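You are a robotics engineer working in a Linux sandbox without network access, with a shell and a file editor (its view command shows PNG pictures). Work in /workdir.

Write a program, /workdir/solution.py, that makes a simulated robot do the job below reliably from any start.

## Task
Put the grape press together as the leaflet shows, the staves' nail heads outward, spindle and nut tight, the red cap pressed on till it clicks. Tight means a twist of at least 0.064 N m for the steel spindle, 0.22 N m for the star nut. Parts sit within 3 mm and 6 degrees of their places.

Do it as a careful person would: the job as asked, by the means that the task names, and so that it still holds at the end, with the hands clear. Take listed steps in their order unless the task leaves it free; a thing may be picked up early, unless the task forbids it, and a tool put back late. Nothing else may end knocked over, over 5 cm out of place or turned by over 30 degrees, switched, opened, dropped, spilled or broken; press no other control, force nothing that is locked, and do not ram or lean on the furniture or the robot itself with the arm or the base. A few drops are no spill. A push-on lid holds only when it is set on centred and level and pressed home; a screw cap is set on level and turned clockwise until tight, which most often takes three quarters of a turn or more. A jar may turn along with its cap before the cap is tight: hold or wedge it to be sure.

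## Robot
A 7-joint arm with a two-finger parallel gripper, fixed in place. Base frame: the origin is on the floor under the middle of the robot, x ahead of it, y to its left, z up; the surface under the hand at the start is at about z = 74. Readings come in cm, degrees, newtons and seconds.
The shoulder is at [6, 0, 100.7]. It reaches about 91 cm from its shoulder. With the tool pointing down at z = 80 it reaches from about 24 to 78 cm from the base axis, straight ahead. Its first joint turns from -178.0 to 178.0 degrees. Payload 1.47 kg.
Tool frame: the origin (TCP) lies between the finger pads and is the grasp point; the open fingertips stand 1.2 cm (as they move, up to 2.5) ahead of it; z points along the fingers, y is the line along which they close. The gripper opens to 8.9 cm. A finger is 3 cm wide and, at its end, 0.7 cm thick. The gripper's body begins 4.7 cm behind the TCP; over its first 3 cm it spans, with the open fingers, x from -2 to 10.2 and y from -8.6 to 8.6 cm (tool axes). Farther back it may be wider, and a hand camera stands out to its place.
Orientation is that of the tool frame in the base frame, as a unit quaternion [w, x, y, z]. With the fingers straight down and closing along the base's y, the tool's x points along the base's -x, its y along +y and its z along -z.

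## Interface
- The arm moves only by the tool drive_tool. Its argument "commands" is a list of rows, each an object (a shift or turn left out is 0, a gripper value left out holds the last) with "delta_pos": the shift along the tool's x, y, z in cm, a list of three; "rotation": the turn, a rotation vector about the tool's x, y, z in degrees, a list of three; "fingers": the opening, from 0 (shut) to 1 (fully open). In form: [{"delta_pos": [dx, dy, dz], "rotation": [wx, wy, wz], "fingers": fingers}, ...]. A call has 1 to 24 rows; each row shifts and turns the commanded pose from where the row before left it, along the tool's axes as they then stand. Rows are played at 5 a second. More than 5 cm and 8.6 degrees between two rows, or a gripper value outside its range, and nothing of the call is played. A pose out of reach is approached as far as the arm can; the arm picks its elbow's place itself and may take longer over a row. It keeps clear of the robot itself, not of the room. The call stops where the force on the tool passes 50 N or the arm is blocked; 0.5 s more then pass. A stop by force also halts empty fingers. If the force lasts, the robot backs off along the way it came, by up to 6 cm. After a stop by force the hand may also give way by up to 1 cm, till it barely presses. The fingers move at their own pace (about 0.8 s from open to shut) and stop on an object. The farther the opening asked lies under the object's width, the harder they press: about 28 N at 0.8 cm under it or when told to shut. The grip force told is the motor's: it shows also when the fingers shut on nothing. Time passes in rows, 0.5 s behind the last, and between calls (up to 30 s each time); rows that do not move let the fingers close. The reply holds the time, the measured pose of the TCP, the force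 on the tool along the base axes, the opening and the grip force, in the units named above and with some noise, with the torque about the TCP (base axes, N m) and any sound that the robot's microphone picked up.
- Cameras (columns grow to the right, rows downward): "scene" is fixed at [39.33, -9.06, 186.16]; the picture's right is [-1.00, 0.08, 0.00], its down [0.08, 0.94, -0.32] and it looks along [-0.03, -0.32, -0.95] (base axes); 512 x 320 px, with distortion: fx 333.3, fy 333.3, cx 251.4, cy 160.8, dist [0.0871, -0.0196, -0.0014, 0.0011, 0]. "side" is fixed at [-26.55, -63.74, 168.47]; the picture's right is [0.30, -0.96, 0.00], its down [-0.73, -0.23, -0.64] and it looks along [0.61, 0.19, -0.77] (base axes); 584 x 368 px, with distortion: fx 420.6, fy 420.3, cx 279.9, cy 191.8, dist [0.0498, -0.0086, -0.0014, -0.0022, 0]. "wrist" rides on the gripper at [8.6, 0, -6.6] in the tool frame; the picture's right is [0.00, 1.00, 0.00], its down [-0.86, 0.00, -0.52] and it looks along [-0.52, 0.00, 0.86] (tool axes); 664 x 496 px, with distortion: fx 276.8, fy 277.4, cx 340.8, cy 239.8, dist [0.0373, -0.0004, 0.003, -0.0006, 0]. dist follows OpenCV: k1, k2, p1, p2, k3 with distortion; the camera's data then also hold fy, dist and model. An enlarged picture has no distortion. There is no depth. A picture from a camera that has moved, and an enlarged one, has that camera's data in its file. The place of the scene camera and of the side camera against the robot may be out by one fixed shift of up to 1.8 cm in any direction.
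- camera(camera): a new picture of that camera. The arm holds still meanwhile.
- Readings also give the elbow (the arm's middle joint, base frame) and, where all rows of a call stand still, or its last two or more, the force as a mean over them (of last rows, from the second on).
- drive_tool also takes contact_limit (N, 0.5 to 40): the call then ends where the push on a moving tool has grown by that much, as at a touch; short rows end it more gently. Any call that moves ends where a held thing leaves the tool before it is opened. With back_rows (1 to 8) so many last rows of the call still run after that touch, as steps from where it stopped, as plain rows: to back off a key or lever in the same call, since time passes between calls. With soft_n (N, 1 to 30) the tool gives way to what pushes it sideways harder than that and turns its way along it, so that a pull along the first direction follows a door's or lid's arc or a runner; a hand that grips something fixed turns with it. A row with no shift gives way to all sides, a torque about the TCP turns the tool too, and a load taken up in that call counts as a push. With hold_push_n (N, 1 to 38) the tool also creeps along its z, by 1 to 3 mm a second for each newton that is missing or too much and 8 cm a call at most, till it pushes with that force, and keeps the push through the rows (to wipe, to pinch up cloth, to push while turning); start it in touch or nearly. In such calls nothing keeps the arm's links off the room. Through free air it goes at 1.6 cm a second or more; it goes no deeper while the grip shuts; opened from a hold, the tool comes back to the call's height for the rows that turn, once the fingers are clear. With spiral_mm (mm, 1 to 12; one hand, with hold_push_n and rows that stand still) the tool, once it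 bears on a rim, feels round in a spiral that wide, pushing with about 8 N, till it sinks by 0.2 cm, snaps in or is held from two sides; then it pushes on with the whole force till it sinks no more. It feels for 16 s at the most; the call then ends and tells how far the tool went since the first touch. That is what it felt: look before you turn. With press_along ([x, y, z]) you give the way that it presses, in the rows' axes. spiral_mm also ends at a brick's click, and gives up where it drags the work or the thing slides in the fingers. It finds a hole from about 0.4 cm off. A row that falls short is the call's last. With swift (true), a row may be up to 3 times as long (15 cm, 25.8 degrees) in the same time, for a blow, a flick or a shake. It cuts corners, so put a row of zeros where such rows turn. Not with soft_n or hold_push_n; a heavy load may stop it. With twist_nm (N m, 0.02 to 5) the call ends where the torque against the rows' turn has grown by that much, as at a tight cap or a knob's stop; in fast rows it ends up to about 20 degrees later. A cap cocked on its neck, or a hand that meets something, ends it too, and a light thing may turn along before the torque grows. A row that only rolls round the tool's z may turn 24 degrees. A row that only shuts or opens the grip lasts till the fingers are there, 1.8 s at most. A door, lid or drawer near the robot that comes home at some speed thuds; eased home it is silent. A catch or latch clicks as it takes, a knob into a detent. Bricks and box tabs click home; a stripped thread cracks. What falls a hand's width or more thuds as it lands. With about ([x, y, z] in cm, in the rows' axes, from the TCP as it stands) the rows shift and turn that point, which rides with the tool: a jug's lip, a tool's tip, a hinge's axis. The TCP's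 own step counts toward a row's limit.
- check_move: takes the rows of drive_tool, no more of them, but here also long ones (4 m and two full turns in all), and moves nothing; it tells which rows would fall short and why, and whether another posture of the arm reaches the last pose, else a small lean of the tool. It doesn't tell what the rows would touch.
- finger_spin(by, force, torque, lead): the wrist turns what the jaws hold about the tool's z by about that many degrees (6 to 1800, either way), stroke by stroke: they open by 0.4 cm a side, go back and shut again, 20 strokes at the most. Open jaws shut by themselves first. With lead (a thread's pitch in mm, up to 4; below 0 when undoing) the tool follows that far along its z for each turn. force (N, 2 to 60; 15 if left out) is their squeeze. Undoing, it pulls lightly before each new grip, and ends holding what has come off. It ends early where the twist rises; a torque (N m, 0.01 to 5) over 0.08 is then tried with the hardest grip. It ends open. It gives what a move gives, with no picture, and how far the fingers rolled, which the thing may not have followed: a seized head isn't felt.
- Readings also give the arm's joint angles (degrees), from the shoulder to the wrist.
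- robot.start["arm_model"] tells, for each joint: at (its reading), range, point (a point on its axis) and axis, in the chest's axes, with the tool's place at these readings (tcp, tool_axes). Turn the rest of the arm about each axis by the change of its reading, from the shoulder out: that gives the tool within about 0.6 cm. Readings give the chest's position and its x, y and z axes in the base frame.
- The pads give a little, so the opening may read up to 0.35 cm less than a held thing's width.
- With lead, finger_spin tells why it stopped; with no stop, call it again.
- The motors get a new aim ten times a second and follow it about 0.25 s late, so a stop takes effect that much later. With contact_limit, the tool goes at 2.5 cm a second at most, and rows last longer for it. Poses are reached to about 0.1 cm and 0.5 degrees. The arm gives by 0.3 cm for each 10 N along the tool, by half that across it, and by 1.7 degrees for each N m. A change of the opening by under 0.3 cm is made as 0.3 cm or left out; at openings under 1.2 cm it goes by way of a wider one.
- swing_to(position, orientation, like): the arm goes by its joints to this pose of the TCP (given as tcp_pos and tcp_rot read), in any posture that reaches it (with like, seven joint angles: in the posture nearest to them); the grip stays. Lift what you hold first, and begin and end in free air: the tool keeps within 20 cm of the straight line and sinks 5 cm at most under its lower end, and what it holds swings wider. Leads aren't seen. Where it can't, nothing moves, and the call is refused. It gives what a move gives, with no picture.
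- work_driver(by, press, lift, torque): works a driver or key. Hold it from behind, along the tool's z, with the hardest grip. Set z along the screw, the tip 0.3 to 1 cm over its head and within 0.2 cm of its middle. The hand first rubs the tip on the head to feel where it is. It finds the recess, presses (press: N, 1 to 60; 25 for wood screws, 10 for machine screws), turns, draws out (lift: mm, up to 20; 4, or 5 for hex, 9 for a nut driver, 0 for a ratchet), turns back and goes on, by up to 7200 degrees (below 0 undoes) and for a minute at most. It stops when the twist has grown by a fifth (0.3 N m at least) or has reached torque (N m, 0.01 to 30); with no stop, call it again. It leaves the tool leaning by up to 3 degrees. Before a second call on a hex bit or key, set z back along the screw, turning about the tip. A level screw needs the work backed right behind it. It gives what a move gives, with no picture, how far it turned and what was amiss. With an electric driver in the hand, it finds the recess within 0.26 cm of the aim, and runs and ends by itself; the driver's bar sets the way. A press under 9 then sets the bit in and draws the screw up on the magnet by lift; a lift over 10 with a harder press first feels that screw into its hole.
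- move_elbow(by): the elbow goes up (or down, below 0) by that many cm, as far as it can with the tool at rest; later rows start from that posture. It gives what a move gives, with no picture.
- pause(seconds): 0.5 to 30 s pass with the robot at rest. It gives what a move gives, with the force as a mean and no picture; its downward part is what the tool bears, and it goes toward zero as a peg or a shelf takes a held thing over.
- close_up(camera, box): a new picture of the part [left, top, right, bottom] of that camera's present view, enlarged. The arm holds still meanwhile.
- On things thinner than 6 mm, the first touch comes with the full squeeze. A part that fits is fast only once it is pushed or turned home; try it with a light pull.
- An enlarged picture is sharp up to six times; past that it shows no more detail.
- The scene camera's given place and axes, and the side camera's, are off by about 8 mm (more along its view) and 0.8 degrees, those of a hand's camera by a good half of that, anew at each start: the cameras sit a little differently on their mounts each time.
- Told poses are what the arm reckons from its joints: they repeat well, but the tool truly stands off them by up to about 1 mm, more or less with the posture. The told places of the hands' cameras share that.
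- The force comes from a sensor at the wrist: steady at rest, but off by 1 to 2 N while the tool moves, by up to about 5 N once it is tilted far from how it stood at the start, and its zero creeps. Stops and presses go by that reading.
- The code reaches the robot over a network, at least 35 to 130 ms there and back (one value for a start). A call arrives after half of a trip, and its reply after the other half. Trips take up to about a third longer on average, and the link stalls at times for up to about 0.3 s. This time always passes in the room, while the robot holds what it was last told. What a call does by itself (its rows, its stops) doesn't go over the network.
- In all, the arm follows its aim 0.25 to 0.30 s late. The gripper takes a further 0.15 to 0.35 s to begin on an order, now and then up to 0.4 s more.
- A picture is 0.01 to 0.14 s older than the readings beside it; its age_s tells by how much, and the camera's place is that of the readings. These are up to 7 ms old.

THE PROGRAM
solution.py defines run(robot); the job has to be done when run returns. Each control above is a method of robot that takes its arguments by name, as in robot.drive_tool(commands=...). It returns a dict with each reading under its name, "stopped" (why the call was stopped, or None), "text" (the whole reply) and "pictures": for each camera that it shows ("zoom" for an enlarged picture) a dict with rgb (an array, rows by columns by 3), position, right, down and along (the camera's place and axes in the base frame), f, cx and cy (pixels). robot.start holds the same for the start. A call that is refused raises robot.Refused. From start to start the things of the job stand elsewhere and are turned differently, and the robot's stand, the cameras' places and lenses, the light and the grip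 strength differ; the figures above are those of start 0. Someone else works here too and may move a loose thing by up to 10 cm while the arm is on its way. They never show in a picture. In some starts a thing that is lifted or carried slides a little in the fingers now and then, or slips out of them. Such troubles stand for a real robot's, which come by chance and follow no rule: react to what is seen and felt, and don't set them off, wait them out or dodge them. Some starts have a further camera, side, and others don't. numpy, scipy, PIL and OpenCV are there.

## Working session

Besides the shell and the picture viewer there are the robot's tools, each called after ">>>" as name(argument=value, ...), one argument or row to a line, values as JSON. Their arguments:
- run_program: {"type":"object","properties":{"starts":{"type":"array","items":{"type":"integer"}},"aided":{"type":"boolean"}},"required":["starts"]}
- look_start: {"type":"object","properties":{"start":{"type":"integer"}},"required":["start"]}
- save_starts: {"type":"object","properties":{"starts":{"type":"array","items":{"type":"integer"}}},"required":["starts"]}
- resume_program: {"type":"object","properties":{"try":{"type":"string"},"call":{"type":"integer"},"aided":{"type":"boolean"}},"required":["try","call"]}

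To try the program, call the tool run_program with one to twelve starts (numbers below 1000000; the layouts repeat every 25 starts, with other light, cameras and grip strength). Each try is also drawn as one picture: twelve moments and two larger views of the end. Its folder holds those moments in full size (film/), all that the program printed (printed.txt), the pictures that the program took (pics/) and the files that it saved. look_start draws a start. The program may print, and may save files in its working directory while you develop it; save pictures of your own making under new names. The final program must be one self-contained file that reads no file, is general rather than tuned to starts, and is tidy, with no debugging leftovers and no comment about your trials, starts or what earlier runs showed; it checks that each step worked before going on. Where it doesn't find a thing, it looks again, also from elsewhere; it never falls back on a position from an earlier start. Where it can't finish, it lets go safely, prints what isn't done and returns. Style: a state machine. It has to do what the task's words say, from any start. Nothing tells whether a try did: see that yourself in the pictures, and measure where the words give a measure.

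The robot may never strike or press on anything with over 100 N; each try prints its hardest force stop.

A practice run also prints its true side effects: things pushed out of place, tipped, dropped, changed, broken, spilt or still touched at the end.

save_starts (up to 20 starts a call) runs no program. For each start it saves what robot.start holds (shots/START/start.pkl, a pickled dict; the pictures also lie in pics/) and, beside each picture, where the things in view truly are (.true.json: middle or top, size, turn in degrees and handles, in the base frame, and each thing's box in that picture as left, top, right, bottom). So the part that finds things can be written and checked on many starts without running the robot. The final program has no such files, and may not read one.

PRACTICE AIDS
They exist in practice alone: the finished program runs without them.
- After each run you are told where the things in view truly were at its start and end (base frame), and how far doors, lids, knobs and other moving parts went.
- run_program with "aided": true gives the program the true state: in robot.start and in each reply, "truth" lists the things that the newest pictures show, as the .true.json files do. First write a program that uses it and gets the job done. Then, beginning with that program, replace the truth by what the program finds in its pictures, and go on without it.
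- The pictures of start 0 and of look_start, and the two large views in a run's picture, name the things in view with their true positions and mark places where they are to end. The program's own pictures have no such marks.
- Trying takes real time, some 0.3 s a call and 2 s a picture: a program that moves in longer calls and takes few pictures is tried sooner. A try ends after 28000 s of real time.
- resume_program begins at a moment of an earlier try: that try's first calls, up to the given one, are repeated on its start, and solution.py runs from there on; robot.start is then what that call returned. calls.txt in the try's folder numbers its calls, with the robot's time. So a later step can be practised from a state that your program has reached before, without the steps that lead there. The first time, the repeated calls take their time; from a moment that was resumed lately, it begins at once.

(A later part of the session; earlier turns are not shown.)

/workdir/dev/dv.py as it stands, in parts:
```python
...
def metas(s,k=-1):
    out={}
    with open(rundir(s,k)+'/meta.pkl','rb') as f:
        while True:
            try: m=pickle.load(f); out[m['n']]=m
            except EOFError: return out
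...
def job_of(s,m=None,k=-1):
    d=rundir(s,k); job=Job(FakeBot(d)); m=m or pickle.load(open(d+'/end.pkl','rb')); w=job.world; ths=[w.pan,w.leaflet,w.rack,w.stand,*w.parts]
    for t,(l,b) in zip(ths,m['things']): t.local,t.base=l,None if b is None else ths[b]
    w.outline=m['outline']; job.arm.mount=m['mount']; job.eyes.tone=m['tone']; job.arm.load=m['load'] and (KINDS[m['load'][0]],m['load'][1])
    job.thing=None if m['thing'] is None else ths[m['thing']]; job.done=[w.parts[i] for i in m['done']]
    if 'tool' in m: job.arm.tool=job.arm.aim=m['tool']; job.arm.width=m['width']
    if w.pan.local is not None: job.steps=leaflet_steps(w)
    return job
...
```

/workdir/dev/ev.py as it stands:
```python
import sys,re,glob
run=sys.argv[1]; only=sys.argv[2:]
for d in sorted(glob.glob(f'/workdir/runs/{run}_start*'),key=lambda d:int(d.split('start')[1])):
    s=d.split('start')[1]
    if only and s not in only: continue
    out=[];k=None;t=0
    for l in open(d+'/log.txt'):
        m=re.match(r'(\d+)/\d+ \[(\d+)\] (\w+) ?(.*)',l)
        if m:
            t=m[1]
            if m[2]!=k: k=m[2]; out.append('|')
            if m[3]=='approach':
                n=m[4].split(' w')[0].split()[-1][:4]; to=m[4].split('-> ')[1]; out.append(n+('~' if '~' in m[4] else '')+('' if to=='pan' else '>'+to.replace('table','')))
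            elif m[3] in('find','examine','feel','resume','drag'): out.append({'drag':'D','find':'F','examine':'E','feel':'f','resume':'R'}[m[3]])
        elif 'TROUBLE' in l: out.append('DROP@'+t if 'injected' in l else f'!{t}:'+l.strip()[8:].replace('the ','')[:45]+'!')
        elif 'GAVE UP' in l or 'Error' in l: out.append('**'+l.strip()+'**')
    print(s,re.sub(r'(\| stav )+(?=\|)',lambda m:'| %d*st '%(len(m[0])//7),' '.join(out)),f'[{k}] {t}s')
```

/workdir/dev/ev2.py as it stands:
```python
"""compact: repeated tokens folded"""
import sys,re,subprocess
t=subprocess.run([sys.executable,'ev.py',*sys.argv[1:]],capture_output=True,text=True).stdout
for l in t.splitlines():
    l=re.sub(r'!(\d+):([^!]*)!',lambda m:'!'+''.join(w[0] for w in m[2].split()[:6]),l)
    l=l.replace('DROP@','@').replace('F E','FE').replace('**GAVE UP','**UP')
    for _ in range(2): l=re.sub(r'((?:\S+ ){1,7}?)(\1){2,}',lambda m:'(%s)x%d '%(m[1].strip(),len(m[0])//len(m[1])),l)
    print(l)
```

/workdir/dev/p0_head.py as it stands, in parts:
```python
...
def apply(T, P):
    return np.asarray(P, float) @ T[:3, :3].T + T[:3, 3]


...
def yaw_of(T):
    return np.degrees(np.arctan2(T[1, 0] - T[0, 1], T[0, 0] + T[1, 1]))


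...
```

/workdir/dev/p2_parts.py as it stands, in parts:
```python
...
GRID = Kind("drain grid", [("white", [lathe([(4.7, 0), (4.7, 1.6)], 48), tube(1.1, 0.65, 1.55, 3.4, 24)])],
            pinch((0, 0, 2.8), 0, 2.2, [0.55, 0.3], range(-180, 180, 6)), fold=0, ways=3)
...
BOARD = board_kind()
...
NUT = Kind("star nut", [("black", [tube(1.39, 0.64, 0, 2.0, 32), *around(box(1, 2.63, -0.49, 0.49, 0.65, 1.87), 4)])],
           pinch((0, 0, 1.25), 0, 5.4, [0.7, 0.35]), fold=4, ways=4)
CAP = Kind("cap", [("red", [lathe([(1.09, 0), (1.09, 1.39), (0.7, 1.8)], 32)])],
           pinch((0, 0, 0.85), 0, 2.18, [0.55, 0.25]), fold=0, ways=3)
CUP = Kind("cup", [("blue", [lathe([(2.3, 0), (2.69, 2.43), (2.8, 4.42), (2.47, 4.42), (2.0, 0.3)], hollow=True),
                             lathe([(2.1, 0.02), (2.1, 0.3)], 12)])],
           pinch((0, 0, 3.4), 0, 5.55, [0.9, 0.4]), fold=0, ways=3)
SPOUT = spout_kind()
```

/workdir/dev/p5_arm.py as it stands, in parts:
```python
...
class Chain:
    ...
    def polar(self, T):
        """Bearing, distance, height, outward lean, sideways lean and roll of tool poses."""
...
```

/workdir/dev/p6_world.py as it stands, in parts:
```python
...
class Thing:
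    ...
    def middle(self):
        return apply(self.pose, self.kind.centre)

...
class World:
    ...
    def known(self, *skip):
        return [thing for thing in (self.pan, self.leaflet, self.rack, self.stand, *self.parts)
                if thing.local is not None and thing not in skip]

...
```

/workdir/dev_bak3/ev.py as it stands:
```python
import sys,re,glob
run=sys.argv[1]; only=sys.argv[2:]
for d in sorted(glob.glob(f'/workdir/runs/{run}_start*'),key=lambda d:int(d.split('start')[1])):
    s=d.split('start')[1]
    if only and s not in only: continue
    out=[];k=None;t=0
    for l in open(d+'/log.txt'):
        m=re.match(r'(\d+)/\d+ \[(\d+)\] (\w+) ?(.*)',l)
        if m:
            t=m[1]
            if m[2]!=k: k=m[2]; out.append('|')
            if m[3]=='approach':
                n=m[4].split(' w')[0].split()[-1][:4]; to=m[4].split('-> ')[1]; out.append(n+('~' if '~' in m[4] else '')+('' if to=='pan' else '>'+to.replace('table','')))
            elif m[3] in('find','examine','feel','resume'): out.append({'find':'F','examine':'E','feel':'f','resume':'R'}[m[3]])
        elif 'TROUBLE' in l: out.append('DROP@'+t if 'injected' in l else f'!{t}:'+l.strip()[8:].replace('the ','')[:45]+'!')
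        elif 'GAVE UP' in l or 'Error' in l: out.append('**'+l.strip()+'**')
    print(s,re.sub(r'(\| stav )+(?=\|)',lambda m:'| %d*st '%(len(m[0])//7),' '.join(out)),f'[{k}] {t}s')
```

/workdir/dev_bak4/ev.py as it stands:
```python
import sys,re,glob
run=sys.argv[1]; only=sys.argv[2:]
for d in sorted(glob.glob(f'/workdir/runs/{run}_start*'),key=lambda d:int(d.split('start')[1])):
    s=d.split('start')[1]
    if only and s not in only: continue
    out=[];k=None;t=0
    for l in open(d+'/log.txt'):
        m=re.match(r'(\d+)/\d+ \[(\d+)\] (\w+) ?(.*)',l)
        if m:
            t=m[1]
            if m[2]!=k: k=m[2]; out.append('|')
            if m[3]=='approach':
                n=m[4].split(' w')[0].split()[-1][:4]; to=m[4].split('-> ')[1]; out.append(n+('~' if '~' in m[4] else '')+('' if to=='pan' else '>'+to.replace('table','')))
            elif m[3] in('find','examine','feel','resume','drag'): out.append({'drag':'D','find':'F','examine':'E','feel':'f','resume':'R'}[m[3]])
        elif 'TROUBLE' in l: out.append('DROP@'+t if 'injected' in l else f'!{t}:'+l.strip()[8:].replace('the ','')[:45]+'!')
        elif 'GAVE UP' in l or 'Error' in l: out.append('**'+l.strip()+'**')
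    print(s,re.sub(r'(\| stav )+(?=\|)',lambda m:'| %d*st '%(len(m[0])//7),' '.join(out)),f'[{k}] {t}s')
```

```bash
cd /workdir/dev; cat lg.py; cat dv.py; cat t30.py; ls ../runs | tail -15; python lg.py 031_start125 2120-2260 | cut -c1-220
```

```text
import sys,re,glob
s=sys.argv[1]; d='/workdir/runs/'+s if '_' in s else sorted(glob.glob(f'/workdir/runs/*_start{s}'))[-1]
a,b=(float(x) for x in sys.argv[2].split('-')) if len(sys.argv)>2 else (0,1e9)
out=[];t=0
for l in open(d+'/log.txt'):
    l=re.sub(r'\s+',' ',l.strip()).replace('[ ','[').replace(' ]',']').replace('-0. ','0 ').replace('0. ','0 ').replace('-0.]','0]').replace('0.]','0]').replace('0.','.').replace(', ',' ')
    l=re.sub(r'stopped in row \d+: ','',l); l=re.sub(r'the force on the tool changed.*?\[','TOUCH [',l); l=re.sub(r'the torque grew.*?\[','TWIST [',l); l=re.sub(r'(\d)\. ',r'\1 ',l)
    m=re.match(r'(\d+)/\d+ \[(\d+)\] (\w+)(.*)',l)
    if m:
        t=int(m[1])
        if a<=t<=b and m[3] not in('choose','prepare'): out.append(('\n%d[%s] '%(t,m[2]) if m[3] in('approach','find','examine','recover','carry','check','feel') else ' | ')+m[3].upper()+m[4])
    elif a<=t<=b:
        if l.startswith('pic') and '-v' not in sys.argv: l='#'+l.split()[1]
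        out.append('; '+l.replace('fit ',''))
print(''.join(out))
import sys,pickle,os
D='/workdir/dev/'
for _f in sorted(os.listdir(D)):
    if _f[0]=='p' and _f[1].isdigit() and _f.endswith('.py'): exec(compile(open(D+_f).read(),D+_f,'exec'))
from mont import mont
np.set_printoptions(precision=3,suppress=True,linewidth=200)
def load(run,mount=MOUNT):
    S=pickle.load(open(f'/workdir/runs/{run}/shots.pkl','rb'))
    V=[View(s[1],s[2],mount) for s in S]
    if run.startswith('020'):
        st=pickle.load(open(f'/workdir/shots/{run[9:]}/start.pkl','rb')); off=Rotation.from_quat(np.roll(st['tcp_rot'],-1)).as_matrix().T@(np.array(st['pictures']['wrist']['position'])-st['tcp_pos'])
        V=[View(s[1],np.array(s[1]['position'])-v.tool[:3,:3]@off,mount) for s,v in zip(S,V)]
    for v,s in zip(V,S): v.name=s[0]
    return V
def overlay(v,items,k=1,crop=None,covers=()):
    im=cv2.resize(v.rgb,None,fx=k,fy=k,interpolation=cv2.INTER_CUBIC)
    for mesh,T in items:
        t=Trace(v,mesh,inv(v.cam)@T,covers,most=1500)
        for u,a in zip(t.uv,t.along):
            p=(u+0.5)*k-0.5
            cv2.line(im,tuple(np.int32((p-a*k*0.7)*16)),tuple(np.int32((p+a*k*0.7)*16)),(0,255,255),1,cv2.LINE_AA,4)
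    return im
def fit_shape(build,par,free,groups,mount_sigma=0,reaches=(.4,.3,.2,.12,.08,.05,.04,.04),verbose=True,psig=(1,1,0,0,0,5)):
    """groups: list of dict(views, T, name); build(name,par)->Mesh"""
    from scipy.optimize import least_squares
    ng=len(groups); x=np.zeros(len(free)+6*ng+6)
    sig=np.r_[[0.3]*len(free),np.concatenate([g.get('sig',psig) for g in groups]),np.ones(6)*mount_sigma]
    fr=np.nonzero(sig)[0]
    def state(x):
        p=dict(par); p.update({k:par[k]+x[i] for i,k in enumerate(free)})
        out=[];cache={}
        for gi,g in enumerate(groups):
            if g['name'] not in cache: cache[g['name']]=build(g['name'],p)
            m=cache[g['name']]; T=g['T']@nudge(x[len(free)+6*gi:])
            for v in g['views']: out.append((v,m,inv(v.cam@nudge(x[-6:]))@T))
        return p,out
    for reach in reaches:
        tr=[Trace(*e,most=800).search(reach) for e in state(x)[1]]
        def err(x):
            o=[]
            for t,(v,m,T) in zip(tr,state(x)[1]):
                t.P=m.V[t.E[:,0]]*(1-t.t)+m.V[t.E[:,1]]*t.t; o.append(t.errors(T))
            return np.concatenate(o)
        e=err(x); J=np.stack([(err(x+1e-3*(np.arange(len(x))==i))-e)/1e-3 for i in fr],1)
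        wt=np.concatenate([t.weight for t in tr]); wd=np.concatenate([np.full(len(t.weight),max(.8,t.reach/3)) for t in tr]); st=np.zeros(len(fr))
        for _ in range(6):
            w=.15*wt/(1+((e+J@st)/wd)**2)**2/wd**2
            H=J.T@(J*w[:,None])+np.diag(sig[fr]**-2.); st=-np.linalg.solve(H,J.T@(w*e)+x[fr]/sig[fr]**2)
        x[fr]+=st
    sp=np.zeros(len(x)); sp[fr]=np.sqrt(np.diag(np.linalg.inv(H)))
    e=err(x); p=state(x)[0]
    if verbose:
        print('inl',np.mean((abs(e)<1.2)&(wt>0)),'med',np.median(abs(e[wt>0])))
        print({k:(round(float(p[k]),3),round(float(sp[i]),3)) for i,k in enumerate(free)})
    Ts=[g['T']@nudge(x[len(free)+6*gi:]) for gi,g in enumerate(groups)]
    if verbose:
        for T in Ts: print(T[:3,3],round(yaw_of(T),2),round(tilt_of(T),2))
        if mount_sigma: print('mount',x[-6:],sp[-6:])
    return p,Ts,x[-6:]
def ortho(v,T,x0,x1,y0,y1,res=40,grid=1):
    xs=np.arange(x0,x1,1/res); ys=np.arange(y1,y0,-1/res)
    P=np.dstack([*np.meshgrid(xs,ys),np.zeros((len(ys),len(xs)))])
    im=v.sample(v.rgb,v.project(apply(T,P))).copy()
    if grid:
        for x in np.arange(np.ceil(x0),x1,grid):
            for y in np.arange(np.ceil(y0),y1,grid):
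                cv2.circle(im,(int((x-x0)*res),int((y1-y)*res)),2 if (x==0 or y==0) else 1,(0,255,255) if x%5 or y%5 else (255,255,0),-1)
    return im
def tri(obs):
    A=np.zeros((3,3));b=np.zeros(3)
    for v,uv in obs:
        d=unit(v.on_level([uv],0)[0]-v.cam[:3,3]); Pm=np.eye(3)-np.outer(d,d); A+=Pm;b+=Pm@v.cam[:3,3]
    p=np.linalg.solve(A,b); return p,[np.round(v.project(p)-uv,1) for v,uv in obs]
import json
def truth(s):
    th=json.load(open(f'/workdir/shots/{s}/pics/000_scene.true.json'))['things']; o={}
    for t in th: o.setdefault(t['name'],[]).append(flat(*t['centre'][:2],74,t['yaw']))
    return o
import glob
KINDS={k.name:k for k in (PAN,RACK,STAND,SPINDLE,GRID,STAVE,HOOP,BOARD,PLATE,NUT,CAP,CUP,SPOUT)}
def rundir(s,k=-1):
    return '/workdir/runs/'+s if isinstance(s,str) else sorted(glob.glob(f'/workdir/runs/*_start{s}'))[k]
def metas(s,k=-1):
    out={}
    with open(rundir(s,k)+'/meta.pkl','rb') as f:
        while True:
            try: m=pickle.load(f); out[m['n']]=m
            except EOFError: return out
def view_of(m,mount=None,tone=None):
    R=m['tool'][:3,:3]@MOUNT[:3,:3]; f,c,d=m['lens']
    v=View(dict(rgb=cv2.imdecode(m['png'],1),f=f[0],fy=f[1],cx=c[0],cy=c[1],dist=d,right=R[:,0],down=R[:,1],along=R[:,2]),m['tool'][:3,3],m['mount'] if mount is None else mount,m['width'])
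    tone=m['tone'] if tone is None else tone
    return classify(v,tone) if tone is not None else v
class FakeBot:
    Refused=ValueError
    def __init__(s,d): s.start=pickle.load(open(d+'/start.pkl','rb'))
def job_of(s,m=None,k=-1):
    d=rundir(s,k); job=Job(FakeBot(d)); m=m or pickle.load(open(d+'/end.pkl','rb')); w=job.world; ths=[w.pan,w.leaflet,w.rack,w.stand,*w.parts]
    for t,(l,b) in zip(ths,m['things']): t.local,t.base=l,None if b is None else ths[b]
    w.outline=m['outline']; job.arm.mount=m['mount']; job.eyes.tone=m['tone']; job.arm.load=m['load'] and (KINDS[m['load'][0]],m['load'][1])
    job.thing=None if m['thing'] is None else ths[m['thing']]; job.done=[w.parts[i] for i in m['done']]
    if 'tool' in m: job.arm.tool=job.arm.aim=m['tool']; job.arm.width=m['width']
    if w.pan.local is not None: job.steps=leaflet_steps(w)
    return job
def crop(v,items,p,size=240,k=4):
    return cv2.getRectSubPix(overlay(v,items,k),(size,size),tuple(map(float,v.project(p)*k)))
RATED=[]; _l0=leaders
def leaders(kind,rated,count):
    if isinstance(rated,list): RATED[:]=[rated]
    return _l0(kind,rated,count)
def top(kind,n=3):
    R=RATED[0]
    return [([m for m,X in R if X is T][0],T) for T in _l0(kind,R,n)]
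from t28 import *
import copy
s=int(sys.argv[1]); rng=np.random.default_rng(s)
for name in sys.argv[2:]:
    kind=globals()[name]; job=fresh(s); w=job.world
    step=[k for k,x in enumerate(job.steps) if x.kind is kind][0]+(3 if kind is STAVE else 0)
    for seat in job.steps[:step]:
        th=min([t for t in w.parts if t.kind is seat.kind and t not in job.done],key=job.turn_of); th.put(shift(z=-seat.travel)@seat.frame@seat.places[0],seat.base); job.done.append(th)
    th=min([t for t in w.parts if t.kind is kind and t not in job.done],key=job.turn_of); home=th.middle
    for rest in kind.rests:
        if tilt_of(rest)<1 and kind not in(STAVE,SPINDLE): continue
        for k in range(2):
            job.done[step:]=[]; job.moves=0; th.put(None); th.put(shift(*home)); spot=w.free_spots(th,rest,home)[k]; th.put(spot[rng.integers(len(spot))])
            print(name,(-rest[2,:3]).round(1),' '.join(dry(job,step+1,True)),flush=True)
030_start105
030_start107
030_start109
031_start125
031_start126
031_start127
031_start128
031_start129
031_start130
031_start131
031_start132
031_start133
031_start134
031_start135
031_start136

2156[16] CHECK; #184; pan+ r.25 s.73 [-.07 0 0] [0 0 .1]; star nut r.50 s.76 [.01 .01 .02] [.1 .4 -.7]
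2158[17] APPROACH cap w2.2 o3.8 take [-88 54 77 0 0 2.] leave [-40 63 97 0 0 4.] -> pan; #185; cap r.70 s.85 [-.05 .06 0] [0 0 0] | GRASP | INJECT; INJECT cap [11.3 -.8 1.5]; stop None thud [18.94 -54.32 87.31] F [-.9 .2
2176[17] FIND; #186; #187; cap r.70 s1.00 [0 -.02 .01] [0 0 0]; cap r.70 s.62 [.09 -.01 0] [0 0 .1]; cap r.70 s.65 [.14 .08 0] [0 0 .2]; cap r.70 s.95 [.01 -.01 0] [0 0 0]
2188[17] EXAMINE; #188; #189; #190; out cap 1.30 [15.2 -59.3 75.] [0 0 1.] 1.09 [15.1 -59.1 75.3] [-.26 -.27 .93] | DRAG [15.24 -59.27 74.97] z [0 0 -1.]; DRAG [-81 59 78 0 0 0] [2 3.46 0] to [17.24 -55.81 74.97]; stop T
2236[17] EXAMINE; #191; #192; #193; out cap 1.32 [17.2 -56 75.] [0 0 1.] 1.08 [17.1 -56 75.3] [-.01 -.04 -1.] | DRAG [17.16 -55.96 74.97] z [0 0 -1.]; DRAG [-79 57 78 0 0 0] [1.73 1 0] to [18.89 -54.96 74.97]; stop TOUCH
```

```bash
cd /workdir/dev; cat t28.py; python - <<'E'
from dv import *
for k in (CAP,GRID,SPOUT,CUP,NUT,BOARD):
    print(k.name,[(-r[2,:3]).round(2).tolist() for r in k.rests],[round(apply(r,k.centre)[2],2) for r in k.rests])
E
time python t30.py 0 CAP GRID
```

```text
from dv import *
import time
RUNS={s:(f'023_start{s}' if s!=4 else '022_start4') for s in range(12)}
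def fresh(s):
    M=metas(RUNS[s]); n=min(k for k in M if M[k]['state'] not in('survey','calibrate','identify'))
    job=job_of(RUNS[s],M[n]); job.restart=job.choose; w=job.world
    if s==3: w.parts[4].put(next(m['things'][8][0] for m in M.values() if m['things'][8][0] is not None))
    if s in (2,6,11):
        ns=[n for n in M if M[n]['state']=='examine' and M[n]['thing']==13][-3:]; j=job_of(RUNS[s],M[ns[-1]]); th=j.world.parts[9]
        w.parts[9].put(j.eyes.make_out(th,j.eyes.searcher(th,[view_of(M[n]) for n in ns]),[th.middle]))
    return job
def dry(job,upto=99,verbose=False):
    w=job.world; c=w.chain; at=c.from_polar(job.bearing,40,112,31); out=[]
    while len(job.done)<min(upto,len(job.steps)):
        t=time.time()
        for p in w.parts: p.doubtful=False
        try:
            st=job.choose()
            while st.__name__ not in('approach','find','let_go'): st=st()
            if st.__name__!='approach': out.append(st.__name__.upper()+' '+job.thing.kind.name); break
            p,th,seat=job.plan,job.thing,job.seat
            hover=w.hover(p.take,p.opening); w.route(hover,shift(z=max(w.lift(p.take,p.opening,w.points()),2))@p.take,p.opening)
            r=w.route(at,hover,p.opening)
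            if th is w.pan: out.append(f'SLIDE {np.linalg.norm((p.leave-p.take)[:2,3]):.1f}'); th.put(p.target); job.moves=0; at=p.leave; continue
            th.put(None); load=(th.kind,inv(p.grip))
            r=w.route(shift(z=2)@p.take,shift(z=max(w.lift(p.leave,p.width,w.points(),load),seat.mouth+2))@p.leave,p.width,load)
            th.put(shift(z=-seat.travel)@p.target,seat.base); at=shift(z=6)@p.leave
            a,b=c.polar(p.take).round().astype(int),c.polar(p.leave).round().astype(int)
            out.append(th.kind.name.split()[-1][:4]+('' if seat.base is w.pan else '>'+(seat.base.kind.name if seat.base else '%d'%tilt_of(p.target)))+('~' if p.loose else '')+(f'(w{p.width:.1f} {a[3]},{a[4]}|{b[3]},{b[4]})' if verbose or max(abs(np.r_[a[3:5],b[3:5]]))>3 else '')+(f'[{time.time()-t:.0f}s]' if time.time()-t>6 else ''))
            if seat.base is w.pan: job.done.append(th); job.moves=0
            if job.moves>5: out.append('LOOP'); break
        except Trouble as e: out.append(f'TROUBLE {e} [{time.time()-t:.0f}s]'); break
    return out
if __name__=='__main__':
  for n in map(int,sys.argv[1:]):
    t=time.time(); job=fresh(n); print(n,round(float(job.world.chain.distance(job.world.pan.pose)),1),' '.join(dry(job)).replace('stav stav stav stav stav','5st'),round(time.time()-t),flush=True)
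cap [[-0.0, -0.0, -1.0], [-0.0, -0.0, 1.0], [0.77, -0.63, -0.0]] [np.float64(0.84), np.float64(0.96), np.float64(1.08)]
drain grid [[-0.0, -0.0, -1.0], [-0.0, -0.0, 1.0], [0.35, 0.27, 0.89]] [np.float64(0.87), np.float64(2.53), np.float64(2.75)]
spout [[0.39, -0.0, -0.92], [-0.0, -0.0, -1.0], [-0.0, -0.92, -0.39], [-0.0, 0.92, -0.39], [-0.0, 1.0, -0.0], [-0.0, -1.0, -0.0], [-0.0, -0.0, 1.0]] [np.float64(1.38), np.float64(1.88), np.float64(1.2), np.float64(1.2), np.float64(1.25), np.float64(1.25), np.float64(1.33)]
cup [[-0.0, -0.0, -1.0], [-0.0, -0.0, 1.0], [0.42, -0.89, -0.16]] [np.float64(2.07), np.float64(2.35), np.float64(2.59)]
star nut [[-0.0, -0.0, -1.0], [-0.0, -0.0, 1.0], [0.71, 0.71, 0.0], [-1.0, -0.0, -0.0]] [np.float64(1.12), np.float64(0.88), np.float64(2.21), np.float64(2.63)]
pressing board [[-0.0, -0.0, -1.0], [-0.0, -0.98, 0.21], [-0.0, 0.96, 0.29]] [np.float64(2.49), np.float64(1.84), np.float64(2.23)]Traceback (most recent call last):
  File "/workdir/dev/t30.py", line 14, in <module>
    print(name,(-rest[2,:3]).round(1),' '.join(dry(job,step+1,True)),flush=True)
                                               ~~~^^^^^^^^^^^^^^^^^
  File "/workdir/dev/t28.py", line 19, in dry
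    while st.__name__ not in('approach','find','let_go'): st=st()
                                                             ~~^^
  File "/workdir/dev/p8_job.py", line 348, in drag
    arm.fingers(0)
    ~~~~~~~~~~~^^^
  File "/workdir/dev/p5_arm.py", line 170, in fingers
    self.read(self.robot.drive_tool(commands=[{"fingers": float(np.clip(width / FULL_OPENING, 0, 1))}]))
              ^^^^^^^^^^^^^^^^^^^^^
AttributeError: 'FakeBot' object has no attribute 'drive_tool'

real	0m7.237s
user	0m6.469s
sys	0m0.219s
```

```bash
cd /workdir/dev; python ev2.py 031 | cut -c1-1500
```

```text
125 | spin @102 FE D E spin>90 E spin>stand (f)x5 !sinwiw f f FE spin>stand !sinwiw FE spin>stand !sinwiw FE spin>stand E spin | grid FE grid @881 FE grid | 4*st | stav @1110 FE stav>rack E stav | 5*st | hoop @1429 E hoop | boar @1524 FE boar f f | boar>0 @1659 FE boar>0 E boar | plat @1816 FE plat | nut @1900 FE nut>89 E nut | cap @2170 F(E D)x31 **UP cap** cup @3650 FE cup | E (D !tinwtg FE)x8 D !tinwtg **UP spout** [18] 4290s
126 | hoop>0 plat>0 nut>0 pan>0 spin @200 FE spin>stand f E spin | grid @530 FE grid f | 4*st | stav @784 FE stav>0 E stav | 1*st | stav E stav>0 E stav | 1*st | stav>0 E stav | stav>rack E stav | E hoop @1357 FE hoop !fmh E hoop | boar @1509 FE !tinwtg boar>0 E boar | E D E D E boar~>101 @1857 F(E D E boar~>101)x3 E D !tinwtg FE FE F !pbintb FE D !tinwtg F !pbintb FE D !tinwtg FE D !tinwtg F !pbintb FE D !tinwtg **UP pressing board** E plat @3198 FE plat | E nut @3313 FE nut | cap FE D !tinwtg FE cap @3643 F(E D)x16 E cap>90 E cap | cup cup @4566 FE cup | E spou>0 @4691 FE spou>67 E spou>0 (E spou>0 !fmsotw)x7 E spou>0 E spou>0 !fmsotw **UP spout** [18] 5315s
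127 | spin @107 FE spin>90 E spin>stand f E spin | grid FE grid @539 FE grid | 4*st | stav @799 E stav>rack E stav | 5*st | hoop !fmh E hoop @1167 E hoop | boar @1265 FE boar>106 E boar>0 E boar | boar>0 @1505 FE boar | plat @1598 FE plat | nut @1672 FE nut | cap @1875 FE cap>90 E cap f | cup @2049 FE cup | E spou~>22 @2180 E spou>0 E spou | [20] 2348s
128 | spin @101 FE spin>stand f f E spin | grid @450 FE grid | 4*st | stav @712 FE stav>89 E stav>89 E stav>0 E stav | 1*st | stav f | 1*st | stav !isoof FE stav>89 E stav>89 E stav>0 E stav | 1*st | hoop @1472 E hoop | boar @1570 FE boar~>106 E !tinwtg boar>0 E boar | E boar>106 @1864 FE boar>0 E boar (f)x4 | plat @2097 FE plat | nut @2178 FE nut>89 !isoof FE nut | cap @2462 FE cap>90 E cap | cup @2637 FE cup>0 !isoof FE cup | E spou @2826 FE spou>67 (E spou>0)x10 E spou | [20] 3630s
129 | spin @105 FE spin>90 E spin>stand E spin | grid @476 FE grid | 1*st | stav f | stav !isoof FE !tinwtg stav | 1*st | stav @821 FE stav>89 E stav>89 E stav>0 E stav | 4*st | E D E stav>0 E stav | hoop @1415 FE hoop | boar @1528 F boar | E boar>106 @1646 FE boar>106 E boar>0 E boar | plat @1869 FE plat | nut !fmsn E FE nut @2028 FE nut>89 E nut | cap @2297 F(E D)x31 **UP cap** cup @3817 FE cup | E spou>22 @3945 FE spou>67 E spou>0 E spou f | [19] 4174s
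130 | hoop>0 plat>0 pan>0 spin @180 F !sintbs FE F !sintbs FE (F !sintbs)x6 **UP spindle** grid @868 FE grid | 1*st | stav f | 1*st | stav f | stav @1126 FE !tinwtg stav E stav>rack E stav | stav f | stav f | 2*st | E stav>0 E stav | E hoop !fmsotw E hoop !fmsotw E hoop @1784 FE hoop | boar @1883 FE boar>0 E boar | boar @2055 FE boar | E plat @2167 FE plat | nut @2255 FE nut>89 E nut !pinwiw FE nut !sndnct E FE FE F !snintb FE (F !snintb)x4 FE F !snintb **UP star nut** cap @3928 F(E cap !cdnc)x7 E R !cdnc **UP cap** cup @4608 FE cup | E spou>0 @4719 FE spou>67 E spou>0 E spou | [17] 4995s
131 | spin @98 FE D !tinwtg F(E !apiooc)x7 **UP spindle** grid @254 FE grid | 4*st | stav @487 FE stav>0 E stav | 5*st | hoop @800 FE hoop | boar FE boar @972 FE boar | boar !isoof FE boar | plat @1160 FE plat | nut @1243 FE nut !sndnct E (FE)x6 F !snintb (FE)x11 (!apiooc E)x5 !apiooc **UP star nut** cap @2855 FE cap>90 (E cap !cdnc)x8 **UP cap** cup @3501 FE cup | E spou>0 !isoof FE spou | [17] 3720s
132 | spin @101 FE spin>stand f E spin | grid @410 F(E D)x19 (!tinwtg FE D)x7 !tinwtg **UP drain grid** stav | 3*st | stav @2346 FE stav~>89 E stav>0 E stav>rack E stav f | 1*st | stav (f)x3 | 1*st | stav f | 1*st | hoop @2848 FE hoop | boar>0 @2947 FE FE F !pbintb F !pbintb boar | (F !pbintb)x9 **UP pressing board** plat @4120 FE plat | nut @4197 FE nut | cap @4398 FE D E D E cap>90 E cap | cup @4651 FE cup | E spou @4753 FE spou | [18] 4850s
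133 | spin @101 FE spin>90 E spin>stand f E spin | grid @489 FE grid | 4*st | stav @730 FE stav>89 FE stav>89 E stav>rack (f)x7 E stav | 5*st | hoop @1264 (FE)x4 hoop !fmsotw E hoop | boar @1600 FE boar~>106 E !tinwtg boar | E D E FE boar~>106 @1951 FE D E boar~>106 (f)x3 E D E boar~>106 f E D E boar~>106 ((f)x8 !pbdngi)x10 [14] 3133s
134 | spin @103 FE spin>90 E spin>stand (f)x5 E spin | grid @569 FE grid | 4*st | stav @808 FE stav>rack E stav | 5*st | hoop @1117 FE hoop | boar @1237 FE !tinwtg boar | E boar>106 @1387 FE D E FE boar>106 E boar>0 E boar | plat @1729 FE plat | nut @1804 FE nut | cap @2008 FE D E FE D E D E FE D !tinwtg FE D !tinwtg (FE)x5 D !tinwtg FE FE D E (FE D !tinwtg)x5 **UP cap** cup @3275 FE cup | E spou @3375 FE spou>67 (E spou>0)x29 E **UP spout** [18] 5162s
135 | hoop>0 cap>0 pan>0 spin @175 FE spin>stand E spin | grid @477 FE grid | 4*st | stav @717 FE stav>89 E stav>0 E stav | 5*st | E hoop !fmh E hoop @1187 F(E hoop !fmsotw)x7 **UP hoop** boar @1591 FE boar | boar FE boar @1727 FE boar | plat @1822 FE plat | nut @1905 FE nut | E cap @2137 F(E D)x30 E **UP cap** cup @3576 FE cup | E spou @3691 FE !adngt( E spou>0 E spou>0 E spou | [18] 3971s
136 | spin @115 FE spin>90 E spin>stand E spin | grid @468 FE grid | 4*st | stav @707 FE stav>89 E stav>0 E stav | stav f | 2*st | stav>rack E stav | stav>0 E stav | hoop @1235 FE hoop | boar FE boar @1394 FE boar~>106 E !tinwtg boar>0 E boar | E boar>0 @1683 FE boar | plat @1792 FE plat | nut @1873 FE nut>89 E nut | cap @2137 FE D E FE cap>90 E cap | cup FE cup @2500 FE cup>80 E cup | E spou @2707 FE spou>0 E spou f | [20] 2903s
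```

```bash
cd /workdir/dev; sed -i "s/while st.__name__ not in('approach','find','let_go')/while st.__name__ not in('approach','find','let_go','drag')/" t28.py; time python t30.py 0 CAP GRID; python lg.py 031_start127 1880-1990 | cut -c1-260;  python lg.py 031_start126 4380-4480 | cut -c1-260
```

```text
CAP [-0. -0.  1.] DRAG cap
CAP [-0. -0.  1.] DRAG cap
CAP [ 0.8 -0.6 -0. ] cap>90(w2.2 0,0|0,0)[9s] cap(w2.2 20,-46|3,-40)
CAP [ 0.8 -0.6 -0. ] cap>90(w2.2 0,0|0,0)[6s] cap(w2.2 20,-46|3,-40)
GRID [-0. -0.  1.] DRAG drain grid
GRID [-0. -0.  1.] DRAG drain grid
GRID [0.4 0.3 0.9] DRAG drain grid
GRID [0.4 0.3 0.9] DRAG drain grid
 | TRACE_DROP
1882[17] FIND; #148; #149; cap r.70 s.97 [.02 -.1 .01] [0 0 -.9]; cap r.70 s.86 [.04 -.01 0] [0 0 0]; cap r.70 s.63 [.02 -.02 0] [0 0 -.1]; cap r.70 s.87 [-.04 .21 0] [0 0 0]; cap r.70 s.47 [0 .11 0] [0 0 0]
1893[17] EXAMINE; #150; #151; #152; pan+ r.25 s.57 [-.05 -.07 -.01] [0 0 .3]; pan+ r.70 s.57 [-.05 -.07 -.01] [0 0 .3]; out cap 1.36 [54.1 -1.6 75.1] [.77 -.63 0] 1.04 [54.1 -1.5 75.2] [.06 .99 .1]
1906[17] APPROACH cap w2.2 o3.8 take [-2 48 77 7 2 70] leave [-3 38 77 0 0 66.] -> table90; #153; cap r.25 s.99 [.01 0 0] [-.3 -.1 0] | GRASP
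1938[17] CARRY w 2.2 F [.2 .1 -1.2]; #154; cap r.25 s.91 [-.06 .02 .03] [0 .5 .1] | LOWER; stop TOUCH [44 -2.05 77.07] F [.2 .2 -.6] M [-.02 .04 -.02] w 2.2 | RELEASE [-.04 0 -.01] F [.2 .2 -.6]
1945[17] CHECK
1947[17] EXAMINE; #155; #156; #157; out cap 1.33 [43.8 -2 75.1] [-.16 -.99 0] 1.03 [43.7 -1.8 75.1] [-.89 .27 -.37]
1961[17] APPROACH cap w2.2 o3.8 take [-5 38 77 -26 54 -116.] leave [8 62 96 18 -24 -127.] -> pan; #158; cap r.25 s1.00 [.03 0 0] [-.3 -.1 -.1] | GRASP
1984[17] CARRY w 2.2 F [.3 .8 -1.9]; #159; cap r.25 s.81 [.04 0 .02] [0 -.8 0]; pan+ r.25 s.74 [.11 .15 0] [0 0 -.3] | LOWER; stop TOUCH [67.29 8.53 97.07] F [-.5 .1 -.6] M [-.03 -.03 -.01] w 2.2

4408[16] EXAMINE; #355; #356; #357; pan+ r.25 s.74 [-.03 -.03 -.01] [0 0 .4]; out cap 1.32 [47.6 27.6 75.2] [-.34 .6 .73] 1.09 [47.7 27.5 75.4] [.34 .61 -.72]
4426[16] APPROACH cap w2.2 o3.8 take [35 49 77 11 -4 71.] leave [41 44 77 -8 -40 -68.] -> table90; #358; cap r.25 s.94 [-.04 .01 0] [0 0 0] | GRASP
4459[16] CARRY w 2.2 F [.1 .6 -1.]; #359; cap r.25 s.44 [.02 0 .02] [0 -1 0] | LOWER; stop TOUCH [39.56 28.53 77.46] F [-.1 1.3 .4] M [-.14 .0 -.05] w 2.2 | RELEASE [.09 -.01 .03] F [-.1 1.3 .4]
4474[16] CHECK
4475[16] EXAMINE; #360; #361; #362; pan+ r.25 s.57 [-.01 .04 -.01] [0 0 .4]; pan+ r.70 s.61 [0 .04 -.01] [0 0 .4]; out cap 1.25 [4.4 28.1 75.1] [.51 -.86 0] 1.05 [4.4 28.2 75.2] [.83 -.51 .22]
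real	0m45.262s
user	0m36.941s
sys	0m0.819s
```

```bash
cd /workdir/dev; python lg.py 031_start134 3330-3700 | cut -c1-330 | grep -v CHECK; python lg.py 031_start128 3480-3630 | cut -c1-330 | grep -v CHECK
```

```text
 | LOWER; stop TOUCH [47.44 39.91 79.84] F [.6 .4 .1] M [-.08 .01 -.01] w 5.59 | RELEASE [.08 -.02 .06] F [.6 .4 .1]
3341[18] EXAMINE; #275; #276; #277; out spout 1.22 [2.4 50 75.4] [.39 0 -.92] 1.04 [1.3 5.8 76.3] [-.37 .03 .93]
3355[18] APPROACH spout w2.5 o4.1 take [95 51 77 -15 -17 -48.] leave [48 58 83 0 0 92.] -> pan; #278; spout r.25 s.83 [-.04 .06 0] [.3 .2 -.1] | GRASP | INJECT; INJECT spout [11 1.5 12.9]; stop None thud [12.15 52.42 9.32] F [.3 .2 .0] M [-.02 -.02 .02] w 4.05; TROUBLE injected | TRACE_DROP
3383[18] FIND; #279; #280; spout r.70 s.74 [-.02 .13 .01] [0 0 1.3]; spout r.70 s.46 [.06 .14 0] [0 0 4.5]; spout r.70 s.67 [-.09 .1 0] [0 0 1.1]; spout r.70 s.51 [-.05 -.01 0] [0 0 4.3]; spout r.70 s.72 [.09 .06 0] [0 0 4.1]; spout r.70 s.64 [.02 .05 0] [0 0 3.8]; spout r.70 s.49 [-.04 -.04 0] [0 0 1.5]; spout r.70 s.57 [-.05 -
3393[18] EXAMINE; #281; #282; #283; rack+ r.25 s.86 [-.08 .02 -.03] [0 0 .2]; out spout 1.21 [18.3 53.8 75.3] [-.01 -.9 -.43] 1.09 [17.4 53.8 75.3] [0 .91 -.42]
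3410[18] APPROACH spout w1.5 o3.1 take [79 54 78 25 6 78.] leave [54 37 78 -2 23 -6.] -> table67; #284; spout r.25 s.85 [-.05 0 0] [.2 -.1 -.2] | GRASP
3452[18] CARRY w 1.51 F [.7 .3 -.5]; #285; spout r.25 s.74 [.02 .01 .02] [.1 1.2 -.2] | LOWER; stop TOUCH [27.72 3.35 78.26] F [.4 .6 -.2] M [-.11 .0 -.03] w 1.49 | RELEASE [-.02 -.01 .07] F [.4 .6 -.2]
3464[18] EXAMINE; #286; #287; #288; out spout 1.23 [28 32 75.2] [.01 -.9 -.44] 1.12 [27.5 31.2 75.2] [0 .9 -.44]
3476[18] APPROACH spout w5.6 o7.2 take [57 38 77 2 -24 87.] leave [57 39 77 2 -40 -93.] -> table0; #289; spout r.25 s.96 [.01 .04 0] [-.2 -.1 .3] | GRASP
3504[18] CARRY w 5.67 F [.2 .4 0]; #290; spout r.25 s.89 [-.09 .01 .07] [-.1 1 0] | LOWER; stop TOUCH [27.27 32.95 77.42] F [.0 .4 .9] M [.02 .02 .02] w 5.67 | RELEASE [.02 -.01 .02] F [0 .4 .9]
3518[18] EXAMINE; #291; #292; #293; out spout 1.13 [28.1 32.5 75.4] [.39 0 -.92] 1.03 [28 32.8 76.1] [.41 -.43 -.8]
3532[18] APPROACH spout w2.5 o4.1 take [56 40 78 -3 0 -6.] leave [55 39 78 20 2 -5.] -> table0; #294; spout r.25 s.84 [.04 .02 0] [-.1 -.3 .3] | GRASP
3563[18] CARRY w 2.59 F [.2 .5 -.1]; #295; spout r.25 s.79 [0 -.02 .02] [-.2 .9 .2] | LOWER; stop TOUCH [27.97 31.99 78.09] F [.5 .6 1.2] M [-.1 .0 -.03] w 2.59 | RELEASE [-.07 0 -.12] F [.5 .6 1.2]
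3572[18] EXAMINE; #296; #297; #298; out spout 1.12 [28.4 32.8 75.4] [.39 0 -.92] .97 [28.6 33.2 76.5] [.41 0 -.91]
3585[18] APPROACH spout w2.5 o4.1 take [56 41 78 -3 0 -4.] leave [55 39 78 20 2 -5.] -> table0; #299; spout r.25 s.86 [.02 .02 0] [-.2 -.3 .3] | GRASP
3618[18] CARRY w 2.59 F [.5 .8 -.6]; #300; spout r.25 s.82 [.04 -.02 .02] [-.2 1 -.2] | LOWER; stop TOUCH [28 31.92 78.18] F [.5 .4 .3] M [-.03 .02 -.02] w 2.59 | RELEASE [.01 .01 -.06] F [.5 .4 .3]
3628[18] EXAMINE; #301; #302; #303; out spout 1.13 [28.5 32.9 75.4] [.39 0 -.92] 1.01 [29.1 34 76.3] [-.38 .04 .92]
3642[18] APPROACH spout w2.5 o4.1 take [56 41 78 -3 0 -5.] leave [55 39 78 20 2 -5.] -> table0; #304; spout r.25 s.95 [.03 .02 0] [-.3 -.7 .2] | GRASP
3678[18] CARRY w 2.59 F [.1 .7 -.7]; #305; spout r.25 s.82 [.02 -.01 .02] [-.1 1.1 -.2] | LOWER | RELEASE [-.02 .04 -.06] F [-.4 .5 2.4]
3688[18] EXAMINE; #306; #307; #308; out spout 1.14 [28.4 32.9 75.4] [.39 0 -.92] .97 [28.3 33.2 76.] [.37 -.41 -.83]
 | RELEASE [.09 .01 .37] F [.4 2.6 1.2]
3484[19] EXAMINE; #289; #290; #291; out spout 1.12 [3.4 34.8 75.4] [.39 0 -.92] 1.06 [3.3 35.1 76.] [.37 -.45 -.81]
3499[19] APPROACH spout w2.5 o4.1 take [55 43 78 -3 0 -6.] leave [35 42 78 20 -2 5.] -> table0; #292; spout r.25 s.99 [-.02 .04 0] [.5 .7 -.1] | GRASP
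3536[19] CARRY w 2.61 F [.4 2.6 .8]; #293; spout r.25 s.74 [0 .01 -.01] [0 .1 .1] | LOWER; stop TOUCH [39.86 24.03 78.09] F [.1 2.8 1.7] M [-.45 .16 -.11] w 2.61 | RELEASE [-.08 .06 -.04] F [.1 2.8 1.7]
3547[19] EXAMINE; #294; #295; #296; out spout 1.18 [4.8 24.6 75.4] [.37 -.03 -.93] 1.06 [41.1 24.4 75.9] [.4 .49 -.78]
3565[19] APPROACH spout w2.5 o4.1 take [35 44 77 -22 4 6.] leave [37 60 83 0 0 89.] -> pan; #297; spout r.25 s.78 [.07 .03 0] [-.2 .1 .2] | GRASP
3592[19] CARRY w 2.61 F [.3 2.9 .9]; #298; spout r.25 s.71 [-.06 .01 0] [0 .5 .1]; pan+ r.25 s.82 [0 .01 -.01] [0 0 .1] | LOWER | RELEASE [-.01 .07 -.05] F [-.2 2 4.7]
```

```bash
cd /workdir/dev; python lg.py 031_start126 4700-5000 | cut -c1-330 | grep -v CHECK; python lg.py 031_start135 3690-3830 | cut -c1-430 | grep -v CHECK; cat sh.py pv.py
```

```text
4706[18] FIND; #384; #385; spout r.70 s.85 [.02 -.04 0] [0 0 1.8]; spout r.70 s.53 [.27 .08 0] [0 0 -2.]; spout r.70 s.45 [.03 .01 0] [0 0 -1.6]; spout r.70 s.78 [.02 .01 0] [0 0 -1.8]; spout r.70 s.52 [-.07 -.02 0] [0 0 .3]; spout r.70 s.52 [.19 -.04 .01] [0 0 -2.3]; spout r.70 s.69 [0 -.22 0] [0 0 -.9]; spout r.70 s.51 [-.14 -
4716[18] EXAMINE; #386; #387; #388; out spout 1.18 [49.4 67.1 75.2] [0 .92 -.39] 1.11 [49 66.3 75.2] [0 -.92 -.39]
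4732[18] APPROACH spout w1.5 o3.1 take [57 78 78 22 -20 -8.] leave [42 43 78 1 -30 38.] -> table67; #389; spout r.25 s.88 [-.01 -.02 0] [-.1 .1 .1] | GRASP
4773[18] CARRY w 1.53 F [.2 .6 -.8]; #390; spout r.25 s.91 [-.07 .01 .06] [-.2 -3.1 .1] | LOWER; stop TOUCH [37.66 28.53 78.58] F [-.4 .5 .5] M [-.08 .01 -.03] w 1.48 | RELEASE [.03 .04 .64] F [-.4 .5 .5]
4785[18] EXAMINE; #391; #392; #393; pan+ r.25 s.55 [-.16 -.02 -.01] [0 0 .4]; pan+ r.70 s.59 [-.19 .07 -.01] [0 0 0]; out spout 1.24 [4.1 28.1 75.2] [0 .91 -.42] 1.12 [39.1 28.1 75.2] [0 -.91 -.42]
4798[18] APPROACH spout w5.6 o7.2 take [39 43 77 15 20 -52.] leave [38 44 77 6 40 98.] -> table0; #394; spout r.25 s.82 [.03 .01 0] [-.4 .2 -.1] | GRASP
4832[18] CARRY w 5.73 F [.6 -.1 -1.4]; #395; spout r.25 s.97 [-.02 -.01 .07] [.2 -1.1 -.1] | LOWER; stop TOUCH [4.91 27.32 77.47] F [1.0 .0 -.8] M [.11 .16 .14] w 5.73 | RELEASE [.02 -.03 -.03] F [1 0 -.8]
4846[18] EXAMINE; #396; #397; #398; pan+ r.25 s.63 [.07 -.06 -.01] [0 0 .3]; out spout 1.26 [4.4 28.1 75.4] [.39 0 -.92] 1.07 [4.8 28.3 76.6] [.37 .04 .93]
4861[18] APPROACH spout w2.5 o4.1 take [39 45 78 -3 1 12.] leave [59 47 78 20 0 -1.] -> table0; #399; spout r.25 s.89 [0 0 0] [.7 0 -.2] | GRASP; stop TOUCH [41.18 28.49 79.27] F [.3 .3 -.9] M [-.04 .05 .02] w 4.07; TROUBLE the fingers met something on their way to the spout
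4891[18] RECOVER
4892[18] EXAMINE; #400; #401; #402; pan+ r.25 s.61 [.03 -.04 -.01] [0 0 .3]; pan+ r.70 s.61 [.03 -.04 -.01] [0 0 .3]; out spout 1.25 [4.4 28.1 75.4] [.39 0 -.92] 1.02 [4.7 28 75.9] [.43 .4 -.81]
4904[18] APPROACH spout w2.5 o4.1 take [39 45 78 -3 1 12.] leave [56 46 78 20 2 -4.] -> table0; #403; spout r.25 s.91 [.02 .04 0] [.8 .2 .2] | GRASP; stop TOUCH [41.2 28.55 79.24] F [.6 .3 -.6] M [-.02 .11 .02] w 4.07; TROUBLE the fingers met something on their way to the spout
4937[18] RECOVER
4939[18] EXAMINE; #404; #405; #406; pan+ r.25 s.64 [-.03 -.01 -.01] [0 0 0]; out spout 1.30 [4.4 28.1 75.4] [.39 0 -.92] 1.03 [41.3 28.6 75.9] [0 0 -1.]
4952[18] APPROACH spout w2.5 o4.1 take [39 45 78 -3 1 11.] leave [56 46 78 20 2 -4.] -> table0; #407; spout r.25 s.89 [.04 -.01 0] [.1 -.4 0] | GRASP; stop TOUCH [41.11 28.5 79.21] F [.3 .1 -.2] M [-.02 .07 .02] w 4.05; TROUBLE the fingers met something on their way to the spout
4985[18] RECOVER
4986[18] EXAMINE; #408; #409; #410; pan+ r.25 s.58 [-.02 .03 -.01] [0 0 -.1]; pan+ r.70 s.66 [-.03 .08 -.01] [0 0 -.3]; out spout 1.25 [4.4 28.1 75.4] [.39 0 -.92] 1.02 [4.5 28.1 75.9] [0 0 -1.]
5000[18] APPROACH spout w2.5 o4.1 take [39 45 78 -3 1 12.] leave [59 47 78 20 0 -1.] -> table0; #411; spout r.25 s.85 [.02 -.01 0] [.3 -.2 .1]
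 | INJECT; INJECT spout [8.8 .7 1.9]; stop None thud [9.34 58.74 88.27] F [-.4 .4 -.5] M [-.07 -.07 -.06] w 4.05; TROUBLE injected | TRACE_DROP; #290; #291; spout r.50 s.04 [0 0 .02] [0 0 0]; colour .00; colour .00
3707[17] FIND; #292; #293; spout r.70 s.42 [-.16 .19 0] [0 0 -.5]; spout r.70 s.22 [-.37 .42 0] [0 0 -.2]; spout r.70 s.26 [-.13 .11 0] [0 0 -.4]; spout r.70 s.29 [-.43 .44 0] [0 0 -.8]; spout r.70 s.29 [.34 .28 0] [0 0 1.]; spout r.70 s.21 [.05 .15 0] [0 0 1.8]; spout r.70 s.27 [.04 .01 0] [0 0 .9]; spout r.70 s.26 [.38 .35 0] [0 0 1.]; spout r.70 s.23 [-.25 .47 0] [0 0 2.8]; out spout .53 [12.5 54.2 76.7] [-.01 -.95 -.32] .4
3752[17] EXAMINE; #299; #300; stop the arm was blocked (arm near the robot's body); the commanded pose is now the measured one [-8.55 66.56 86.24] F [-.4 .3 -1.0] M [-.07 -.05 -.02] w 8.87; TROUBLE the arm did not get through (the arm was blocked (arm near the robot's body); the commanded pose is now the measured one)
3780[17] RECOVER
3781[17] EXAMINE; #301; #302; #303; out spout 1.28 [-7.3 66.3 75.2] [0 .92 -.39] 1.15 [-6.5 65.8 75.2] [0 -.92 -.39]
3795[17] APPROACH spout w5.6 o7.2 take [101 68 77 -5 5 44.] leave [52 44 77 -37 47 -128.] -> table0; #304; spout r.25 s.49 [-.04 .02 0] [-.5 .4 -.2] | GRASP
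3825[17] CARRY w 5.68 F [-.4 .6 -1.3]; #305; spout r.25 s.98 [-.02 0 .09] [.1 3.5 -.1]
"""sh.py RUN:PIC[,PIC..] ... : crops round the current thing, with its pose as known after that picture."""
from dv import *
ims=[]; Z=int(os.environ.get('Z',1)); W,H=int(os.environ.get('W',300)),int(os.environ.get('H',240))
for a in sys.argv[1:]:
    r,ns=a.split(':'); M=metas(r)
    for n in map(int,ns.split(',')):
        m=M[n]; later=next((M[k] for k in sorted(M) if k>n and (M[k]['state']!=m['state'] or m['state']!='examine')),m)
        job=job_of(r,later if m['state']=='examine' else m); w=job.world; th=[w.pan,w.leaflet,w.rack,w.stand,*w.parts][m['thing']]
        v=view_of(m); T=th.pose if th.local is not None else v.tool@m['load'][1] if m['load'] else None
        im=overlay(v,[] if T is None else [(th.kind.mesh,T)],Z,covers=[]); c=np.array([332,248]) if T is None else np.int32(v.project(apply(T,th.kind.centre)))
        c=(c*Z).clip((W//2,H//2),(664*Z-W//2,496*Z-H//2))
        im=im[c[1]-H//2:c[1]+H//2,c[0]-W//2:c[0]+W//2].copy(); cv2.putText(im,f"{r[9:]} #{n} {m['state']}",(3,14),0,.5,(255,255,0),2); ims.append(im)
n=min(len(ims),1300//W); ims+=[0*ims[0]]*(-len(ims)%n)
cv2.imwrite('/workdir/tmp/m.png',np.vstack([np.hstack(ims[i:i+n]) for i in range(0,len(ims),n)])[...,::-1])
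"""pv.py RUN:PIC,.. : whole pictures, half size unless S is set, with all known staves/parts drawn if O=1."""
from dv import *
ims=[]; S=float(os.environ.get('S',.62))
for a in sys.argv[1:]:
    r,ns=a.split(':'); M=metas(r)
    for n in map(int,ns.split(',')):
        m=M[n]; v=view_of(m); w=job_of(r,m).world
        im=overlay(v,[(t.kind.mesh,t.pose) for t in w.known(w.leaflet,w.pan)] if os.environ.get('O') else [],1,covers=[])
        im=cv2.resize(im,None,fx=S,fy=S,interpolation=cv2.INTER_AREA); cv2.putText(im,f"{r[9:]} #{n} {m['state']}",(3,14),0,.5,(255,255,0),2); ims.append(im)
n=min(len(ims),1340//ims[0].shape[1]); ims+=[0*ims[0]]*(-len(ims)%n)
cv2.imwrite('/workdir/tmp/m.png',np.vstack([np.hstack(ims[i:i+n]) for i in range(0,len(ims),n)])[...,::-1])
```

```bash
cd /workdir/dev; O=1 S=.66 python pv.py 031_start126:396,397,398,399; python - <<'E'
from dv import *
M=metas('031_start126'); j=job_of('031_start126',M[399]); w=j.world
for t in w.known(): print(t.kind.name,t.middle.round(1), round(yaw_of(t.pose)))
print(j.arm.chain.polar(M[399]['tool']))
E
```

```text
pan [51.5 41.4 76.7] -48
leaflet [86.  61.4 83.9] -41
rack [26.4 60.  75. ] -27
stand [59.4  8.7 75.3] 0
spindle [49.3 43.9 87.7] -128
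drain grid [49.3 43.9 81.9] 132
pressing board [51.  45.4 85.1] -48
hoop [49.3 43.9 88.9] -48
cup [59.9 32.  77.1] -108
thrust plate [49.3 43.9 91.1] -48
star nut [49.3 43.9 92.7] 16
cap [49.3 43.9 95.1] 12
spout [40.4 28.1 75.4] 27
stave [50.5 49.5 85.2] 168
stave [53.5 47.7 85.2] 132
stave [46.9 49.2 85.2] -156
stave [55.  44.5 85.2] 96
stave [44.3 46.8 85.2] -120
stave [54.2 41.  85.2] 60
stave [43.5 43.3 85.2] -84
stave [51.6 38.6 85.2] 24
stave [45.  40.1 85.2] -48
stave [48.  38.3 85.2] -12
[38.961 45.514 84.016 -2.822  0.694 11.617]
```

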